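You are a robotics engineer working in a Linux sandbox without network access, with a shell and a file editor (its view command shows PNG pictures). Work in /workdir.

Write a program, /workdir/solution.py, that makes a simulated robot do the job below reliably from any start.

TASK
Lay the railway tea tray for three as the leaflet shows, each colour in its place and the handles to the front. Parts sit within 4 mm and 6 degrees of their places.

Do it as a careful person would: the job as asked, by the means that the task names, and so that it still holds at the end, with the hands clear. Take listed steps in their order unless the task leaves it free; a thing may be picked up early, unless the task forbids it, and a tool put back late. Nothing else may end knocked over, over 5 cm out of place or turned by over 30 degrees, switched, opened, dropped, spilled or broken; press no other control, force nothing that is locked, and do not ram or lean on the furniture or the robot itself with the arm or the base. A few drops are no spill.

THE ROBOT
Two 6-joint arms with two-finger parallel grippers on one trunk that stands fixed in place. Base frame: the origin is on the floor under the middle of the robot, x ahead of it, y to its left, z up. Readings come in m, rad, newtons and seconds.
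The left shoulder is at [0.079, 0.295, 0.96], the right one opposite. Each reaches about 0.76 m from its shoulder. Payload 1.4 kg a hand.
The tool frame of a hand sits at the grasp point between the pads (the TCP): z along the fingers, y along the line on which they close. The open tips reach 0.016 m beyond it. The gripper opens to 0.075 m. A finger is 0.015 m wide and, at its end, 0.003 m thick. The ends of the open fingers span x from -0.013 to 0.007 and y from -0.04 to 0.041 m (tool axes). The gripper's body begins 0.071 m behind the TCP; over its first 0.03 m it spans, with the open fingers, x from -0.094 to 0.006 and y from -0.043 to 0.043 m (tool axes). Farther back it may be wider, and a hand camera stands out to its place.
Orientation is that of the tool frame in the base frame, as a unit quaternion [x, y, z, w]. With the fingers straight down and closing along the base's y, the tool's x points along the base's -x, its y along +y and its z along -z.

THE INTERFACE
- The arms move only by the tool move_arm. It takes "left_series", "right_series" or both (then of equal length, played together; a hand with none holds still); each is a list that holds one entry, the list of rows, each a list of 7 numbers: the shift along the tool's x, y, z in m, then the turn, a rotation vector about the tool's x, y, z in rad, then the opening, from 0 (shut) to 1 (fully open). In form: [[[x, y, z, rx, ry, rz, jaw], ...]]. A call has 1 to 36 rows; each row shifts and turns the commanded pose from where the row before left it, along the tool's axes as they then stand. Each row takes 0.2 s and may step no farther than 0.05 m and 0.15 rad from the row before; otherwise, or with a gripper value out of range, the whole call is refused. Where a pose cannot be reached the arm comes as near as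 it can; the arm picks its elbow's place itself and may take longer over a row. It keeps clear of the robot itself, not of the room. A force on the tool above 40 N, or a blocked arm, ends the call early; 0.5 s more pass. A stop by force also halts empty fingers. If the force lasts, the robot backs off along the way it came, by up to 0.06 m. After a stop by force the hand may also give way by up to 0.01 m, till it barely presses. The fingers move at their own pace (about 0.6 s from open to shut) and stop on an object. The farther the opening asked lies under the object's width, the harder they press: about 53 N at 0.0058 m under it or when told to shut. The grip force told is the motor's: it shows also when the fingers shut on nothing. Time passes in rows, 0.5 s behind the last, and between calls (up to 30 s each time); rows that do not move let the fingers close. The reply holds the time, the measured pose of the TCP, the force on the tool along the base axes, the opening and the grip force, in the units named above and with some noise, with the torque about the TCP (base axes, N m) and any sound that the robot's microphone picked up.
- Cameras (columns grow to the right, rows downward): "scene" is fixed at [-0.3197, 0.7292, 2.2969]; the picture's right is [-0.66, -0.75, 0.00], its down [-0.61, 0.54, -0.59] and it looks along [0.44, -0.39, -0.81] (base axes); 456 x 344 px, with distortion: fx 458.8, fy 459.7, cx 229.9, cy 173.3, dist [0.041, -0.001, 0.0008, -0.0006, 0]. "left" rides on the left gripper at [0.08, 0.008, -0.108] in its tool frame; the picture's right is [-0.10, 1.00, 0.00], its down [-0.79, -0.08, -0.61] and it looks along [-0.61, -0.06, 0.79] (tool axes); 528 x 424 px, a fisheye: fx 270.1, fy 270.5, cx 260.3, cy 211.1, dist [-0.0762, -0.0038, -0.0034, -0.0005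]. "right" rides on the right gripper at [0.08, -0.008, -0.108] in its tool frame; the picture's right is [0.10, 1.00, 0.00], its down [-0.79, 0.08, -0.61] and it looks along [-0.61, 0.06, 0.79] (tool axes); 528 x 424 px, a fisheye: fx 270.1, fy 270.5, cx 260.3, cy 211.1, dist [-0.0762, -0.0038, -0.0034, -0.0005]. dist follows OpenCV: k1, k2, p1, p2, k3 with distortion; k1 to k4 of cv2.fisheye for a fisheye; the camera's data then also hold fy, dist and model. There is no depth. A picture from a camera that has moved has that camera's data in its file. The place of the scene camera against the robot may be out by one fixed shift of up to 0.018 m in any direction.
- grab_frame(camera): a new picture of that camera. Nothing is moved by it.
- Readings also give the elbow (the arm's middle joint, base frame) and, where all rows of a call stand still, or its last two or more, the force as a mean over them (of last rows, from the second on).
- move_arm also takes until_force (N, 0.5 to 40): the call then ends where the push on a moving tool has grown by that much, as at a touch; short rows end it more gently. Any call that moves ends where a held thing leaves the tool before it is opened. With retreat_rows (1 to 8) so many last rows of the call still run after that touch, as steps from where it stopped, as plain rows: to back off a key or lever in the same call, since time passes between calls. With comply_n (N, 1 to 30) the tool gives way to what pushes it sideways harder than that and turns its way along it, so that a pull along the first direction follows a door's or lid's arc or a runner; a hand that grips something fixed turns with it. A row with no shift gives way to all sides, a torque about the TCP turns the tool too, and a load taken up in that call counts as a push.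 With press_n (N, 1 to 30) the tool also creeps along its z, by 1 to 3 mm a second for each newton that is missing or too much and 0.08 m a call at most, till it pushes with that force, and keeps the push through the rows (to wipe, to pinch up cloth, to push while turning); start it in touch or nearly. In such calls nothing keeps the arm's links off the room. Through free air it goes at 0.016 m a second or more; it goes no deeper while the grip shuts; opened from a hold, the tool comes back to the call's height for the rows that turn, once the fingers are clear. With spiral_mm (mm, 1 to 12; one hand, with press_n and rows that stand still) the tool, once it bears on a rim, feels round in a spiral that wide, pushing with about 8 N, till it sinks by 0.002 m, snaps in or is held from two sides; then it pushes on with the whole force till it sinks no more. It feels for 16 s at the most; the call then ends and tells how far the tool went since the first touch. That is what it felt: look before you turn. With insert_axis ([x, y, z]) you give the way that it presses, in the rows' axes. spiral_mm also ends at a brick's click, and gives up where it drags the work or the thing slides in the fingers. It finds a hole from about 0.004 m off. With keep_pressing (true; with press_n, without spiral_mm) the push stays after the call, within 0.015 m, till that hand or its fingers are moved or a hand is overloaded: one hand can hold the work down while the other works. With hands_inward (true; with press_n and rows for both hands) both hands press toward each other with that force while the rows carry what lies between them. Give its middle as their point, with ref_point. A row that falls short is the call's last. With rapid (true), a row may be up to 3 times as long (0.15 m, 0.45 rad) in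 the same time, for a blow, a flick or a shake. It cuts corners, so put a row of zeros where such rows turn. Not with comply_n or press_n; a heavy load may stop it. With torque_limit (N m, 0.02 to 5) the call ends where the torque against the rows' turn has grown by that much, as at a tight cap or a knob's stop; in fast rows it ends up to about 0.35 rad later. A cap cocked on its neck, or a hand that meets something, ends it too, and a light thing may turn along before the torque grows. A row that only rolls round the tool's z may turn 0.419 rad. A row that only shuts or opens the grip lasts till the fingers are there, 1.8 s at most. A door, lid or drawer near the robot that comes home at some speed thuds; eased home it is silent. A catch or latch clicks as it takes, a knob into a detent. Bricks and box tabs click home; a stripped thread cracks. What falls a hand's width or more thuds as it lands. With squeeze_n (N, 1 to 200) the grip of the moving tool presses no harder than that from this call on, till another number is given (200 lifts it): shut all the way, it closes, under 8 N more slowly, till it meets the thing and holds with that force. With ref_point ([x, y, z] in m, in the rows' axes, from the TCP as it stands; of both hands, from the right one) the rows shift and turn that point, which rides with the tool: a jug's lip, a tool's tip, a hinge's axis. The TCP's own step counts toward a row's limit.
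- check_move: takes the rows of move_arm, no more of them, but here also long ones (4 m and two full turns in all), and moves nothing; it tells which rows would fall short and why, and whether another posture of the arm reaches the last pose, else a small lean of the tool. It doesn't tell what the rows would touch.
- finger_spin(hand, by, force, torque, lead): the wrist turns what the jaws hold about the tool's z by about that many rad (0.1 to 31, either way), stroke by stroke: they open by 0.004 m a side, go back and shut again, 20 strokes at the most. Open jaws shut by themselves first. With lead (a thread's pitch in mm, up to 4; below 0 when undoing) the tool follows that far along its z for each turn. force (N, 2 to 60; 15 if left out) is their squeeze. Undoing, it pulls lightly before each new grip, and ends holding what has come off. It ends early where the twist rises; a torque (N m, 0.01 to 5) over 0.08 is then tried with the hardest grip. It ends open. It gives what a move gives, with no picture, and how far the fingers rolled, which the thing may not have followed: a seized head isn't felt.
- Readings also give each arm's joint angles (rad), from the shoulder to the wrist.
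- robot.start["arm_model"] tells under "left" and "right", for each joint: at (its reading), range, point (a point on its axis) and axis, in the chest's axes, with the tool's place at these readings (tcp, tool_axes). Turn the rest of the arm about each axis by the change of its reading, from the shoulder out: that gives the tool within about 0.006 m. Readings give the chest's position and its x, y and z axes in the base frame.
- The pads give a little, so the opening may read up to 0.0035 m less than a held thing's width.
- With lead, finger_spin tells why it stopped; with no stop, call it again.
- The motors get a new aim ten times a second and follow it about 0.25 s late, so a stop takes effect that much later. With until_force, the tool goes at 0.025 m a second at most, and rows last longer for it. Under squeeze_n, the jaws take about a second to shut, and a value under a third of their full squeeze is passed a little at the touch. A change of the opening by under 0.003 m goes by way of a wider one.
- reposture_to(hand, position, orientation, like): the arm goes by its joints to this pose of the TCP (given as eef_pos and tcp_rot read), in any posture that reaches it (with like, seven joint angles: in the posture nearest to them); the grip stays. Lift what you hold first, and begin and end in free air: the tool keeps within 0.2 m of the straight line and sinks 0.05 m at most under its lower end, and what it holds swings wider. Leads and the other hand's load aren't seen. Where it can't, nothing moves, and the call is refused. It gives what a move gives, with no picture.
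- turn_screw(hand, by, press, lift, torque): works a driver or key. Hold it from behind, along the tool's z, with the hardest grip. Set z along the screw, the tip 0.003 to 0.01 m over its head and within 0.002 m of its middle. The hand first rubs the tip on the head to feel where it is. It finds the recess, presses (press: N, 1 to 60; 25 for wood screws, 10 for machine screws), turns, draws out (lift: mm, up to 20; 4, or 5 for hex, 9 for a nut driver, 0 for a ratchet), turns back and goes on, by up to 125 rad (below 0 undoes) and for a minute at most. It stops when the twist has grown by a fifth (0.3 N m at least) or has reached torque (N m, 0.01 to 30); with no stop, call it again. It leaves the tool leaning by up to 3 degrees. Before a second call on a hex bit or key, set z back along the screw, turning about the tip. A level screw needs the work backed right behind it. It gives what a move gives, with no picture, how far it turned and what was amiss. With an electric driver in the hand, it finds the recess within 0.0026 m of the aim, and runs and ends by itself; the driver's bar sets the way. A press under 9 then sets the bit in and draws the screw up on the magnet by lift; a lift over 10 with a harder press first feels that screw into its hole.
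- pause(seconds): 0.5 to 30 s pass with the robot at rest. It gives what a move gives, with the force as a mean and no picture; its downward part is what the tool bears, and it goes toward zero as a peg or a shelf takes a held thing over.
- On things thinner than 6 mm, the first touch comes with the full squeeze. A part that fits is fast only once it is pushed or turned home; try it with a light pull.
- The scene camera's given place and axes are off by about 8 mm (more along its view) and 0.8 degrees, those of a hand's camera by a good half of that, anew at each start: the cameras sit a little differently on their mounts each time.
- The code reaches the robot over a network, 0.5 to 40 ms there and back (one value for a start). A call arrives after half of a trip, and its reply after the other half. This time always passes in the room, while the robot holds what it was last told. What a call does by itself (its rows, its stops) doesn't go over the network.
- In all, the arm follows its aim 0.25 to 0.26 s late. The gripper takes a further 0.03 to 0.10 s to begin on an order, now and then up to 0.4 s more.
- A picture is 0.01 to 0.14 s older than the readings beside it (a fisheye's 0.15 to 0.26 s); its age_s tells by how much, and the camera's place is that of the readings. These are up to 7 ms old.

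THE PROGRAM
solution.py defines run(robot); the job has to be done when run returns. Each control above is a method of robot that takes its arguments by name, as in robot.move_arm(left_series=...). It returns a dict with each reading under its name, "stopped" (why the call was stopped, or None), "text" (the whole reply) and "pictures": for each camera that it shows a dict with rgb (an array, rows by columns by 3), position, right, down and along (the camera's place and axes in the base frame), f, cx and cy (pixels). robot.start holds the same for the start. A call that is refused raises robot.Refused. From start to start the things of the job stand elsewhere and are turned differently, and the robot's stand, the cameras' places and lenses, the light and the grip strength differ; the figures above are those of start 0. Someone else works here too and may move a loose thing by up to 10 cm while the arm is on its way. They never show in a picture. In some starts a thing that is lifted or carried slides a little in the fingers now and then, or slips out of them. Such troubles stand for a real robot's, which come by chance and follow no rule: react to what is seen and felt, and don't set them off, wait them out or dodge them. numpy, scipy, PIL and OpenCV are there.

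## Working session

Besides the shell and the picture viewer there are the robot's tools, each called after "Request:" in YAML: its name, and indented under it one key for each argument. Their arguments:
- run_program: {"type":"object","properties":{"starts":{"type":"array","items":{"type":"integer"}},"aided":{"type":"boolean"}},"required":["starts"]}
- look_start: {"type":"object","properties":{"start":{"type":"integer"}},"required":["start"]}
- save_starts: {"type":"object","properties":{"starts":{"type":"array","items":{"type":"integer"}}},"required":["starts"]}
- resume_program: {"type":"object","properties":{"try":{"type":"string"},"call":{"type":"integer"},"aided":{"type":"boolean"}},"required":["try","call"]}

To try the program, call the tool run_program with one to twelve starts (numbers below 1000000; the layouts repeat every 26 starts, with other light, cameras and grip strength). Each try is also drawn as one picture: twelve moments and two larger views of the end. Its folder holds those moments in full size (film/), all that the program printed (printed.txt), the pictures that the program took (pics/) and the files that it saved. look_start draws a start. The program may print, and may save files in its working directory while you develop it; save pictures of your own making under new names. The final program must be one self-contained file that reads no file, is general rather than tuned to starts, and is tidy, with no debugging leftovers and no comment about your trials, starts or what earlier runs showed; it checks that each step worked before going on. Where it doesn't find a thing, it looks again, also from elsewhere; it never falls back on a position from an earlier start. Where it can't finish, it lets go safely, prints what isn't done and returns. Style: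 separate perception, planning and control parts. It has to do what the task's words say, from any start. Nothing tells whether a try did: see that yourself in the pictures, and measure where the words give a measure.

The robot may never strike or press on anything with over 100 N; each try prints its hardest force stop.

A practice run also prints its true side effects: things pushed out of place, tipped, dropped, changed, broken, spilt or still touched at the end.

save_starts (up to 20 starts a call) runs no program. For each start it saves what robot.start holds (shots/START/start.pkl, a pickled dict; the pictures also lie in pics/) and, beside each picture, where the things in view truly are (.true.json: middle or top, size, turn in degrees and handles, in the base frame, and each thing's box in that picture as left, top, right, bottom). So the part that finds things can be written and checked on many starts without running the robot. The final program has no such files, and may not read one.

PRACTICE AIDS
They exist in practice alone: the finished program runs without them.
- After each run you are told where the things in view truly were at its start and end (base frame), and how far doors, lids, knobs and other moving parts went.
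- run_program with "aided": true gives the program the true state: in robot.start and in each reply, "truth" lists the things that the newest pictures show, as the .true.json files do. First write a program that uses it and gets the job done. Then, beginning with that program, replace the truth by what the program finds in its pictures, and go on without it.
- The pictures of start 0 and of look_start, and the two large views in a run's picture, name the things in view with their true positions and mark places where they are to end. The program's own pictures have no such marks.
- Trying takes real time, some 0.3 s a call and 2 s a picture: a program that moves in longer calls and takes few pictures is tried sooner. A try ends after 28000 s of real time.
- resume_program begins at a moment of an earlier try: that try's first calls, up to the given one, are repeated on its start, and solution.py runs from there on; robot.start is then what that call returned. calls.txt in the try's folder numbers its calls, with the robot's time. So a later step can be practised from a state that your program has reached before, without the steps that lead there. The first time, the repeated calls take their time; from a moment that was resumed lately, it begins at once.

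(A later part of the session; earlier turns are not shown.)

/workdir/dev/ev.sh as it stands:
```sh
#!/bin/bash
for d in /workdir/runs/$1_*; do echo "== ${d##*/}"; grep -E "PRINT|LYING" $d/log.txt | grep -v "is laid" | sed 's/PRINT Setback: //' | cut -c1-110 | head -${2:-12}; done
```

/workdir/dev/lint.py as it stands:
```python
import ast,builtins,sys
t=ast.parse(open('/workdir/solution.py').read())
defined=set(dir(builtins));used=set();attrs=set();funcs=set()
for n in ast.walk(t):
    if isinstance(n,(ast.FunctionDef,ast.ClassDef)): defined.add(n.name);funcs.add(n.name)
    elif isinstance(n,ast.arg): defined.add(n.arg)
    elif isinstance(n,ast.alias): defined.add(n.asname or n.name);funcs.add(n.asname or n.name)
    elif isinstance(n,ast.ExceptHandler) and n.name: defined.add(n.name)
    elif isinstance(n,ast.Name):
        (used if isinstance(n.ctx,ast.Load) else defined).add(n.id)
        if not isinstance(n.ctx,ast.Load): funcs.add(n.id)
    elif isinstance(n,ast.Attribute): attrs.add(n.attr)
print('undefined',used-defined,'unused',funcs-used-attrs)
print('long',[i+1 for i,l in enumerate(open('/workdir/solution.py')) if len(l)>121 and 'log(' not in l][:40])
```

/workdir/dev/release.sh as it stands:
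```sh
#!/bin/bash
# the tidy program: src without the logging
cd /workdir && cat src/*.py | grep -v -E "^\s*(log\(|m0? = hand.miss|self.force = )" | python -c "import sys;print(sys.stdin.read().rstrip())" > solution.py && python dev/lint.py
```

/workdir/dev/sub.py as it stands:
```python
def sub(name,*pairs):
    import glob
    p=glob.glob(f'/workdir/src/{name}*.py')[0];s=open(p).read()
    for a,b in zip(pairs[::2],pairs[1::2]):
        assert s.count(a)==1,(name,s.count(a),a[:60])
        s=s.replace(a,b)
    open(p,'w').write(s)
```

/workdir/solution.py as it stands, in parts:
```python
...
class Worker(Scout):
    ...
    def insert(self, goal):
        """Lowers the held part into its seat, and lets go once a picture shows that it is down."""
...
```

```bash
cd /workdir && cat > /tmp/e10.py <<'EOF'
import sys;sys.path.insert(0,'/workdir/dev')
from sub import sub
sub('b_','''TABLE_BOUNDS =''','''TABLE_MIDDLE, TABLE_HALF = np.array([0.62, -0.05]), np.array([0.3, 0.6])  # roughly, for sampling its colour
TABLE_BOUNDS =''')
sub('d_','[0.62, -0.05]) < [0.3, 0.6]','TABLE_MIDDLE) < TABLE_HALF')
EOF
python /tmp/e10.py; bash dev/release.sh; grep -n -i -E "\blog\(|open\(|truth|start [0-9]|debug" solution.py | grep -v "np.log\|is_open"; python -W error -c "import runpy;runpy.run_path('solution.py')"; wc solution.py; cp solution.py /tmp/release_1.py
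```

```text
undefined set() unused {'_', 'run'}
long []
 2078 11851 99631 solution.py
```

Request:
run_program:
  starts: [1000,1001,1002,1003,1004,1005,1006,1007,1008,1009,1010,1011]

```text
start 1000: the program ran to its end; ended at 696 s after 498 calls; force stops 0; side effects: none; picture: runs/026_start1000/film.png
truly, at the start (base frame, m): silver glass holder middle [0.294, -0.27, 0.768], turned -6.0 degrees; tea glass middle [0.317, 0.335, 0.786], turned -42.0 degrees; green tea infuser middle [0.606, 0.204, 0.773], turned 172.0 degrees; brass glass holder middle [0.304, -0.013, 0.768], turned -87.0 degrees; tea glass middle [0.374, 0.442, 0.786], turned 47.0 degrees; black tea infuser middle [0.52, -0.367, 0.773], turned 85.0 degrees; copper glass holder middle [0.414, -0.295, 0.768], turned -33.0 degrees; tea glass middle [0.519, -0.266, 0.786], turned -132.0 degrees; red tea infuser middle [0.503, 0.246, 0.773], turned 35.0 degrees; sugar pot middle [0.374, -0.397, 0.766], turned 172.0 degrees; sugar pot lid middle [0.668, 0.405, 0.756], turned -112.0 degrees
truly, at the end (base frame, m): silver glass holder middle [0.43, 0.043, 0.778], turned -90.0 degrees; tea glass middle [0.444, -0.142, 0.805], turned -162.0 degrees; green tea infuser middle [0.443, 0.044, 0.828], turned 133.0 degrees; brass glass holder middle [0.43, -0.049, 0.778], turned -90.0 degrees; tea glass middle [0.443, 0.043, 0.805], turned -23.0 degrees; black tea infuser middle [0.445, -0.049, 0.828], turned 145.0 degrees; copper glass holder middle [0.429, -0.141, 0.778], turned -90.0 degrees; tea glass middle [0.445, -0.049, 0.805], turned -122.0 degrees; red tea infuser middle [0.443, -0.141, 0.828], turned -15.0 degrees; sugar pot middle [0.523, -0.096, 0.776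], turned -178.0 degrees; sugar pot lid middle [0.524, -0.097, 0.81], turned -161.0 degrees
The tray is laid.

start 1001: the program ran to its end; ended at 788 s after 574 calls; force stops 0; side effects: none; picture: runs/026_start1001/film.png
truly, at the start (base frame, m): silver glass holder middle [0.557, -0.446, 0.768], turned 77.0 degrees; tea glass middle [0.416, 0.382, 0.786], turned -100.0 degrees; green tea infuser middle [0.399, 0.267, 0.773], turned -71.0 degrees; brass glass holder middle [0.508, 0.258, 0.768], turned 93.0 degrees; tea glass middle [0.663, 0.26, 0.786], turned -104.0 degrees; black tea infuser middle [0.412, -0.177, 0.773], turned -27.0 degrees; copper glass holder middle [0.31, -0.056, 0.768], turned 180.0 degrees; tea glass middle [0.308, -0.219, 0.786], turned -112.0 degrees; red tea infuser middle [0.305, 0.117, 0.773], turned 72.0 degrees; sugar pot middle [0.593, -0.317, 0.766], turned -20.0 degrees; sugar pot lid middle [0.554, 0.387, 0.756], turned 64.0 degrees
truly, at the end (base frame, m): silver glass holder middle [0.43, 0.142, 0.778], turned -90.0 degrees; tea glass middle [0.443, 0.142, 0.805], turned -150.0 degrees; green tea infuser middle [0.443, 0.141, 0.828], turned -101.0 degrees; brass glass holder middle [0.428, 0.051, 0.778], turned -90.0 degrees; tea glass middle [0.445, -0.042, 0.805], turned -142.0 degrees; black tea infuser middle [0.444, 0.052, 0.828], turned 3.0 degrees; copper glass holder middle [0.43, -0.043, 0.778], turned -90.0 degrees; tea glass middle [0.444, 0.051, 0.805], turned -143.0 degrees; red tea infuser middle [0.444, -0.042, 0.828], turned 61.0 degrees; sugar pot middle [0.523, 0.005, 0.776], turned -20.0 degrees; sugar pot lid middle [0.524, 0.004, 0.81], turned 74.0 degrees
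Setback: the silver holder is no longer where it was.
The tray is laid.

start 1002: the program ran to its end; ended at 732 s after 535 calls; force stops 0; side effects: none; picture: runs/026_start1002/film.png
truly, at the start (base frame, m): silver glass holder middle [0.373, -0.297, 0.768], turned -21.0 degrees; tea glass middle [0.57, 0.199, 0.786], turned -17.0 degrees; green tea infuser middle [0.404, 0.16, 0.773], turned -136.0 degrees; brass glass holder middle [0.516, 0.3, 0.768], turned 15.0 degrees; tea glass middle [0.671, 0.201, 0.786], turned -39.0 degrees; black tea infuser middle [0.589, -0.252, 0.773], turned 107.0 degrees; copper glass holder middle [0.367, -0.158, 0.768], turned -166.0 degrees; tea glass middle [0.38, -0.488, 0.786], turned 88.0 degrees; red tea infuser middle [0.466, 0.422, 0.773], turned 17.0 degrees; sugar pot middle [0.586, -0.365, 0.766], turned 42.0 degrees; sugar pot lid middle [0.374, 0.274, 0.756], turned -135.0 degrees; well tray middle [0.52, -0.05, 0.753], turned -90.0 degrees
truly, at the end (base frame, m): silver glass holder middle [0.48, 0.042, 0.778], turned -90.0 degrees; tea glass middle [0.493, 0.042, 0.805], turned -50.0 degrees; green tea infuser middle [0.494, 0.042, 0.828], turned -156.0 degrees; brass glass holder middle [0.48, -0.05, 0.778], turned -90.0 degrees; tea glass middle [0.495, -0.142, 0.805], turned -89.0 degrees; black tea infuser middle [0.495, -0.05, 0.828], turned 148.0 degrees; copper glass holder middle [0.48, -0.141, 0.778], turned -90.0 degrees; tea glass middle [0.495, -0.05, 0.805], turned 147.0 degrees; red tea infuser middle [0.494, -0.142, 0.828], turned -54.0 degrees; sugar pot middle [0.573, -0.096, 0.776], turned 62.0 degrees; sugar pot lid middle [0.573, -0.096, 0.81],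 turned 174.0 degrees
The tray is laid.

start 1003: the program ran to its end; ended at 730 s after 530 calls; force stops 0; side effects: none; picture: runs/026_start1003/film.png
truly, at the start (base frame, m): silver glass holder middle [0.486, -0.236, 0.768], turned -2.0 degrees; tea glass middle [0.64, 0.322, 0.786], turned 107.0 degrees; green tea infuser middle [0.348, 0.345, 0.773], turned -97.0 degrees; brass glass holder middle [0.323, 0.241, 0.768], turned -163.0 degrees; tea glass middle [0.574, 0.218, 0.786], turned -88.0 degrees; black tea infuser middle [0.595, -0.29, 0.773], turned 160.0 degrees; copper glass holder middle [0.497, -0.384, 0.768], turned -83.0 degrees; tea glass middle [0.278, -0.296, 0.786], turned -59.0 degrees; red tea infuser middle [0.453, 0.244, 0.773], turned 58.0 degrees; sugar pot middle [0.316, -0.481, 0.766], turned -143.0 degrees; sugar pot lid middle [0.452, 0.438, 0.756], turned 101.0 degrees
truly, at the end (base frame, m): silver glass holder middle [0.38, 0.091, 0.778], turned -90.0 degrees; tea glass middle [0.393, -0.092, 0.805], turned 45.0 degrees; green tea infuser middle [0.395, 0.091, 0.828], turned -157.0 degrees; brass glass holder middle [0.381, -0.001, 0.778], turned -90.0 degrees; tea glass middle [0.395, 0.091, 0.805], turned -118.0 degrees; black tea infuser middle [0.395, 0.001, 0.828], turned -150.0 degrees; copper glass holder middle [0.38, -0.091, 0.778], turned -90.0 degrees; tea glass middle [0.395, 0.0, 0.805], turned -18.0 degrees; red tea infuser middle [0.393, -0.093, 0.828], turned 9.0 degrees; sugar pot middle [0.473, -0.046, 0.776], turned -63.0 degrees; sugar pot lid middle [0.474, -0.047, 0.81], turned 52.0 degrees
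The tray is laid.

start 1004: the program ran to its end; ended at 807 s after 597 calls; force stops 0; side effects: none; picture: runs/026_start1004/film.png
truly, at the start (base frame, m): silver glass holder middle [0.597, -0.56, 0.768], turned 52.0 degrees; tea glass middle [0.421, 0.069, 0.786], turned 176.0 degrees; green tea infuser middle [0.32, 0.351, 0.773], turned -155.0 degrees; brass glass holder middle [0.323, 0.094, 0.768], turned -65.0 degrees; tea glass middle [0.642, 0.324, 0.786], turned 84.0 degrees; black tea infuser middle [0.412, -0.406, 0.773], turned 4.0 degrees; copper glass holder middle [0.361, -0.562, 0.768], turned -20.0 degrees; tea glass middle [0.565, -0.36, 0.786], turned 169.0 degrees; red tea infuser middle [0.597, 0.147, 0.773], turned -1.0 degrees; sugar pot middle [0.46, -0.511, 0.766], turned -177.0 degrees; sugar pot lid middle [0.32, 0.234, 0.756], turned 31.0 degrees; well tray middle [0.47, -0.15, 0.753], turned -90.0 degrees
truly, at the end (base frame, m): silver glass holder middle [0.429, -0.057, 0.778], turned -90.0 degrees; tea glass middle [0.444, -0.149, 0.805], turned 155.0 degrees; green tea infuser middle [0.443, -0.059, 0.828], turned 104.0 degrees; brass glass holder middle [0.431, -0.149, 0.778], turned -90.0 degrees; tea glass middle [0.445, -0.241, 0.805], turned 3.0 degrees; black tea infuser middle [0.444, -0.148, 0.828], turned 86.0 degrees; copper glass holder middle [0.43, -0.242, 0.778], turned -90.0 degrees; tea glass middle [0.444, -0.058, 0.805], turned -147.0 degrees; red tea infuser middle [0.445, -0.241, 0.828], turned -62.0 degrees; sugar pot lid middle [0.524, -0.196, 0.81], turned -20.0 degrees
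Setback: the black infuser is no longer where it was.
The tray is laid.

start 1005: the program ran to its end; ended at 894 s after 640 calls; force stops 0; side effects: none; picture: runs/026_start1005/film.png
truly, at the start (base frame, m): silver glass holder middle [0.451, -0.323, 0.768], turned 91.0 degrees; tea glass middle [0.563, 0.118, 0.786], turned 174.0 degrees; green tea infuser middle [0.304, 0.187, 0.773], turned -179.0 degrees; brass glass holder middle [0.566, 0.342, 0.768], turned 162.0 degrees; tea glass middle [0.399, 0.153, 0.786], turned -41.0 degrees; black tea infuser middle [0.677, -0.372, 0.773], turned 11.0 degrees; copper glass holder middle [0.333, -0.312, 0.768], turned -126.0 degrees; tea glass middle [0.494, -0.416, 0.786], turned 52.0 degrees; red tea infuser middle [0.393, 0.265, 0.773], turned -7.0 degrees; sugar pot middle [0.453, -0.525, 0.766], turned -109.0 degrees; sugar pot lid middle [0.399, 0.355, 0.756], turned 89.0 degrees; well tray middle [0.47, -0.1, 0.753], turned -90.0 degrees
truly, at the end (base frame, m): silver glass holder middle [0.429, -0.007, 0.778], turned -90.0 degrees; tea glass middle [0.444, -0.193, 0.805], turned 134.0 degrees; green tea infuser middle [0.444, -0.006, 0.828], turned -169.0 degrees; brass glass holder middle [0.43, -0.1, 0.778], turned -90.0 degrees; tea glass middle [0.443, -0.007, 0.805], turned -61.0 degrees; black tea infuser middle [0.444, -0.098, 0.828], turned 61.0 degrees; copper glass holder middle [0.429, -0.191, 0.778], turned -90.0 degrees; tea glass middle [0.444, -0.099, 0.805], turned 102.0 degrees; red tea infuser middle [0.444, -0.192, 0.828], turned -87.0 degrees; sugar pot middle [0.522, -0.145, 0.776], turned -69.0 degrees; sugar pot lid middle [0.521, -0.145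, 0.81], turned 79.0 degrees
Setback: stopped in row 10 (left hand): the held thing left the tool.
Setback: the red infuser is no longer where it was.
The tray is laid.

start 1006: the program ran to its end; ended at 803 s after 573 calls; force stops 0; side effects: none; picture: runs/026_start1006/film.png
truly, at the start (base frame, m): silver glass holder middle [0.581, -0.463, 0.768], turned 0.0 degrees; tea glass middle [0.58, 0.204, 0.786], turned -172.0 degrees; green tea infuser middle [0.499, 0.421, 0.773], turned 36.0 degrees; brass glass holder middle [0.324, 0.072, 0.768], turned 152.0 degrees; tea glass middle [0.577, 0.31, 0.786], turned 97.0 degrees; black tea infuser middle [0.52, -0.229, 0.773], turned 68.0 degrees; copper glass holder middle [0.398, -0.26, 0.768], turned 60.0 degrees; tea glass middle [0.652, -0.245, 0.786], turned 162.0 degrees; red tea infuser middle [0.471, 0.254, 0.773], turned 146.0 degrees; sugar pot middle [0.453, -0.431, 0.766], turned 63.0 degrees; sugar pot lid middle [0.597, 0.412, 0.756], turned -64.0 degrees; well tray middle [0.52, 0.0, 0.753], turned -90.0 degrees
truly, at the end (base frame, m): silver glass holder middle [0.48, 0.093, 0.778], turned -90.0 degrees; tea glass middle [0.494, 0.0, 0.805], turned 135.0 degrees; green tea infuser middle [0.495, 0.091, 0.828], turned -24.0 degrees; brass glass holder middle [0.48, 0.0, 0.778], turned -90.0 degrees; tea glass middle [0.495, 0.092, 0.805], turned 67.0 degrees; black tea infuser middle [0.494, 0.001, 0.828], turned 99.0 degrees; copper glass holder middle [0.48, -0.093, 0.778], turned -90.0 degrees; tea glass middle [0.494, -0.092, 0.805], turned -158.0 degrees; red tea infuser middle [0.494, -0.092, 0.828], turned 97.0 degrees; sugar pot middle [0.572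, -0.045, 0.776], turned 114.0 degrees; sugar pot lid middle [0.573, -0.046, 0.81], turned -64.0 degrees
Setback: the silver holder is no longer where it was.
The tray is laid.

start 1007: the program ran to its end; ended at 836 s after 614 calls; force stops 0; side effects: none; picture: runs/026_start1007/film.png
truly, at the start (base frame, m): silver glass holder middle [0.365, -0.338, 0.768], turned 2.0 degrees; tea glass middle [0.587, 0.165, 0.786], turned -84.0 degrees; green tea infuser middle [0.721, 0.205, 0.773], turned -164.0 degrees; brass glass holder middle [0.563, 0.333, 0.768], turned -158.0 degrees; tea glass middle [0.447, 0.236, 0.786], turned -68.0 degrees; black tea infuser middle [0.462, -0.62, 0.773], turned -141.0 degrees; copper glass holder middle [0.414, -0.471, 0.768], turned -84.0 degrees; tea glass middle [0.56, -0.361, 0.786], turned 76.0 degrees; red tea infuser middle [0.363, 0.063, 0.773], turned -118.0 degrees; sugar pot middle [0.566, -0.474, 0.766], turned 131.0 degrees; sugar pot lid middle [0.394, 0.357, 0.756], turned 129.0 degrees
truly, at the end (base frame, m): silver glass holder middle [0.48, -0.009, 0.778], turned -90.0 degrees; tea glass middle [0.494, -0.191, 0.805], turned -114.0 degrees; green tea infuser middle [0.494, -0.008, 0.828], turned 155.0 degrees; brass glass holder middle [0.479, -0.099, 0.778], turned -90.0 degrees; tea glass middle [0.494, -0.009, 0.805], turned -98.0 degrees; black tea infuser middle [0.493, -0.099, 0.828], turned -62.0 degrees; copper glass holder middle [0.48, -0.192, 0.778], turned -90.0 degrees; tea glass middle [0.494, -0.1, 0.805], turned 116.0 degrees; red tea infuser middle [0.493, -0.191, 0.828], turned -127.0 degrees; sugar pot middle [0.572, -0.145, 0.776], turned 151.0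 degrees; sugar pot lid middle [0.573, -0.144, 0.81], turned 39.0 degrees
Setback: the right arm fell short.
The tray is laid.

start 1008: the program ran to its end; ended at 1068 s after 765 calls; force stops 0; side effects: none; picture: runs/026_start1008/film.png
truly, at the start (base frame, m): silver glass holder middle [0.529, -0.348, 0.768], turned 87.0 degrees; tea glass middle [0.397, -0.055, 0.786], turned -128.0 degrees; green tea infuser middle [0.485, 0.453, 0.773], turned -37.0 degrees; brass glass holder middle [0.423, 0.177, 0.768], turned -160.0 degrees; tea glass middle [0.745, 0.305, 0.786], turned -43.0 degrees; black tea infuser middle [0.689, -0.459, 0.773], turned 149.0 degrees; copper glass holder middle [0.488, -0.478, 0.768], turned -112.0 degrees; tea glass middle [0.792, -0.287, 0.786], turned -46.0 degrees; red tea infuser middle [0.522, 0.151, 0.773], turned -161.0 degrees; sugar pot middle [0.51, -0.575, 0.766], turned 171.0 degrees; sugar pot lid middle [0.482, 0.318, 0.756], turned 84.0 degrees; well tray middle [0.57, -0.05, 0.753], turned -90.0 degrees
truly, at the end (base frame, m): silver glass holder middle [0.53, 0.041, 0.778], turned -90.0 degrees; tea glass middle [0.544, 0.041, 0.805], turned -108.0 degrees; green tea infuser middle [0.545, 0.04, 0.828], turned -97.0 degrees; brass glass holder middle [0.53, -0.05, 0.778], turned -89.0 degrees; tea glass middle [0.545, -0.049, 0.805], turned -84.0 degrees; black tea infuser middle [0.544, -0.049, 0.828], turned -151.0 degrees; copper glass holder middle [0.529, -0.143, 0.778], turned -90.0 degrees; tea glass middle [0.545, -0.141, 0.805], turned 4.0 degrees; red tea infuser middle [0.544, -0.142, 0.828], turned 178.0 degrees; sugar pot middle [0.622, -0.096, 0.776],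 turned -129.0 degrees; sugar pot lid middle [0.622, -0.095, 0.81], turned 14.0 degrees
Setback: stopped in row 10 (right hand): the held thing left the tool.
Setback: the copper holder is turned otherwise than expected.
The tray is laid.

start 1009: the program ran to its end; ended at 895 s after 650 calls; force stops 0; side effects: none; picture: runs/026_start1009/film.png
truly, at the start (base frame, m): silver glass holder middle [0.546, -0.417, 0.768], turned 11.0 degrees; tea glass middle [0.531, 0.254, 0.786], turned -72.0 degrees; green tea infuser middle [0.362, 0.109, 0.773], turned 150.0 degrees; brass glass holder middle [0.401, 0.271, 0.768], turned -165.0 degrees; tea glass middle [0.504, 0.344, 0.786], turned -114.0 degrees; black tea infuser middle [0.71, -0.327, 0.773], turned 106.0 degrees; copper glass holder middle [0.573, -0.276, 0.768], turned 11.0 degrees; tea glass middle [0.355, -0.087, 0.786], turned -158.0 degrees; red tea infuser middle [0.575, 0.172, 0.773], turned -94.0 degrees; sugar pot middle [0.426, -0.425, 0.766], turned -137.0 degrees; sugar pot lid middle [0.396, 0.423, 0.756], turned -49.0 degrees; well tray middle [0.52, -0.05, 0.753], turned -90.0 degrees
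truly, at the end (base frame, m): silver glass holder middle [0.48, 0.042, 0.778], turned -90.0 degrees; tea glass middle [0.494, -0.142, 0.805], turned -93.0 degrees; green tea infuser middle [0.494, 0.043, 0.828], turned 131.0 degrees; brass glass holder middle [0.479, -0.05, 0.778], turned -90.0 degrees; tea glass middle [0.494, -0.049, 0.805], turned -144.0 degrees; black tea infuser middle [0.493, -0.049, 0.828], turned 156.0 degrees; copper glass holder middle [0.48, -0.143, 0.778], turned -90.0 degrees; tea glass middle [0.494, 0.042, 0.805], turned -148.0 degrees; red tea infuser middle [0.494, -0.142, 0.828], turned -143.0 degrees; sugar pot middle [0.571, -0.095, 0.776], turned -98.0 degrees; sugar pot lid middle [0.57, -0.096, 0.81], turned -109.0 degrees
The tray is laid.

start 1010: the program ran to its end; ended at 740 s after 553 calls; force stops 0; side effects: none; picture: runs/026_start1010/film.png
truly, at the start (base frame, m): silver glass holder middle [0.51, -0.542, 0.768], turned -157.0 degrees; tea glass middle [0.444, 0.158, 0.786], turned -2.0 degrees; green tea infuser middle [0.464, 0.081, 0.773], turned -93.0 degrees; brass glass holder middle [0.331, 0.132, 0.768], turned -34.0 degrees; tea glass middle [0.369, 0.294, 0.786], turned -120.0 degrees; black tea infuser middle [0.623, -0.394, 0.773], turned -97.0 degrees; copper glass holder middle [0.419, -0.688, 0.768], turned -4.0 degrees; tea glass middle [0.642, -0.519, 0.786], turned 78.0 degrees; red tea infuser middle [0.618, 0.257, 0.773], turned -90.0 degrees; sugar pot middle [0.49, -0.357, 0.766], turned 89.0 degrees; sugar pot lid middle [0.356, -0.071, 0.756], turned 111.0 degrees
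truly, at the end (base frame, m): silver glass holder middle [0.48, -0.057, 0.778], turned -90.0 degrees; tea glass middle [0.494, -0.149, 0.805], turned -31.0 degrees; green tea infuser middle [0.493, -0.057, 0.828], turned -83.0 degrees; brass glass holder middle [0.479, -0.149, 0.778], turned -89.0 degrees; tea glass middle [0.494, -0.057, 0.805], turned -160.0 degrees; black tea infuser middle [0.493, -0.148, 0.828], turned -47.0 degrees; copper glass holder middle [0.48, -0.242, 0.778], turned -90.0 degrees; tea glass middle [0.495, -0.242, 0.805], turned 148.0 degrees; red tea infuser middle [0.494, -0.242, 0.828], turned -141.0 degrees; sugar pot middle [0.573, -0.195, 0.776], turned 139.0 degrees; sugar pot lid middle [0.574, -0.195, 0.81], turned 81.0 degrees
The tray is laid.

start 1011: the program ran to its end; ended at 912 s after 643 calls; force stops 0; side effects: none; picture: runs/026_start1011/film.png
truly, at the start (base frame, m): silver glass holder middle [0.414, -0.249, 0.768], turned 104.0 degrees; tea glass middle [0.301, 0.038, 0.786], turned -22.0 degrees; green tea infuser middle [0.594, 0.22, 0.773], turned 14.0 degrees; brass glass holder middle [0.488, 0.231, 0.768], turned -88.0 degrees; tea glass middle [0.374, 0.292, 0.786], turned -82.0 degrees; black tea infuser middle [0.664, -0.46, 0.773], turned 161.0 degrees; copper glass holder middle [0.301, -0.256, 0.768], turned 88.0 degrees; tea glass middle [0.523, -0.305, 0.786], turned 139.0 degrees; red tea infuser middle [0.624, 0.318, 0.773], turned -123.0 degrees; sugar pot middle [0.551, -0.211, 0.766], turned 95.0 degrees; sugar pot lid middle [0.35, 0.394, 0.756], turned 176.0 degrees; well tray middle [0.47, 0.0, 0.753], turned -90.0 degrees
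truly, at the end (base frame, m): silver glass holder middle [0.43, 0.092, 0.778], turned -90.0 degrees; tea glass middle [0.443, 0.001, 0.805], turned -32.0 degrees; green tea infuser middle [0.444, 0.092, 0.828], turned -37.0 degrees; brass glass holder middle [0.43, 0.0, 0.778], turned -90.0 degrees; tea glass middle [0.445, 0.092, 0.805], turned -122.0 degrees; black tea infuser middle [0.443, 0.001, 0.828], turned -142.0 degrees; copper glass holder middle [0.43, -0.092, 0.778], turned -90.0 degrees; tea glass middle [0.444, -0.092, 0.805], turned -172.0 degrees; red tea infuser middle [0.444, -0.092, 0.828], turned -98.0 degrees; sugar pot middle [0.522, -0.045, 0.776], turned 85.0 degrees; sugar pot lid middle [0.523, -0.045, 0.81], turned 155.0 degrees
Setback: stopped in row 10 (right hand): the held thing left the tool.
Setback: the copper holder is turned otherwise than expected.
Setback: stopped in row 10 (left hand): the held thing left the tool.
The tray is laid.
```

```bash
cd /workdir; for d in runs/026_*; do echo "== $d: $(cat $d/printed.txt | sed 's/Setback: //' | tr '\n' '|' | cut -c1-600)"; done
```

```text
== runs/026_start1000: The tray is laid.|
== runs/026_start1001: the silver holder is no longer where it was.|The tray is laid.|
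== runs/026_start1002: The tray is laid.|
== runs/026_start1003: The tray is laid.|
== runs/026_start1004: the black infuser is no longer where it was.|The tray is laid.|
== runs/026_start1005: stopped in row 10 (left hand): the held thing left the tool.|the red infuser is no longer where it was.|The tray is laid.|
== runs/026_start1006: the silver holder is no longer where it was.|The tray is laid.|
== runs/026_start1007: the right arm fell short.|The tray is laid.|
== runs/026_start1008: stopped in row 10 (right hand): the held thing left the tool.|the copper holder is turned otherwise than expected.|The tray is laid.|
== runs/026_start1009: The tray is laid.|
== runs/026_start1010: The tray is laid.|
== runs/026_start1011: stopped in row 10 (right hand): the held thing left the tool.|the copper holder is turned otherwise than expected.|stopped in row 10 (left hand): the held thing left the tool.|The tray is laid.|
```

```bash
cd /workdir; cmp solution.py /tmp/release_1.py && echo same; wc -l solution.py; ls runs | tail -15
```

```text
same
2078 solution.py
025_start6
025_start7
025_start9
026_start1000
026_start1001
026_start1002
026_start1003
026_start1004
026_start1005
026_start1006
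026_start1007
026_start1008
026_start1009
026_start1010
026_start1011
```

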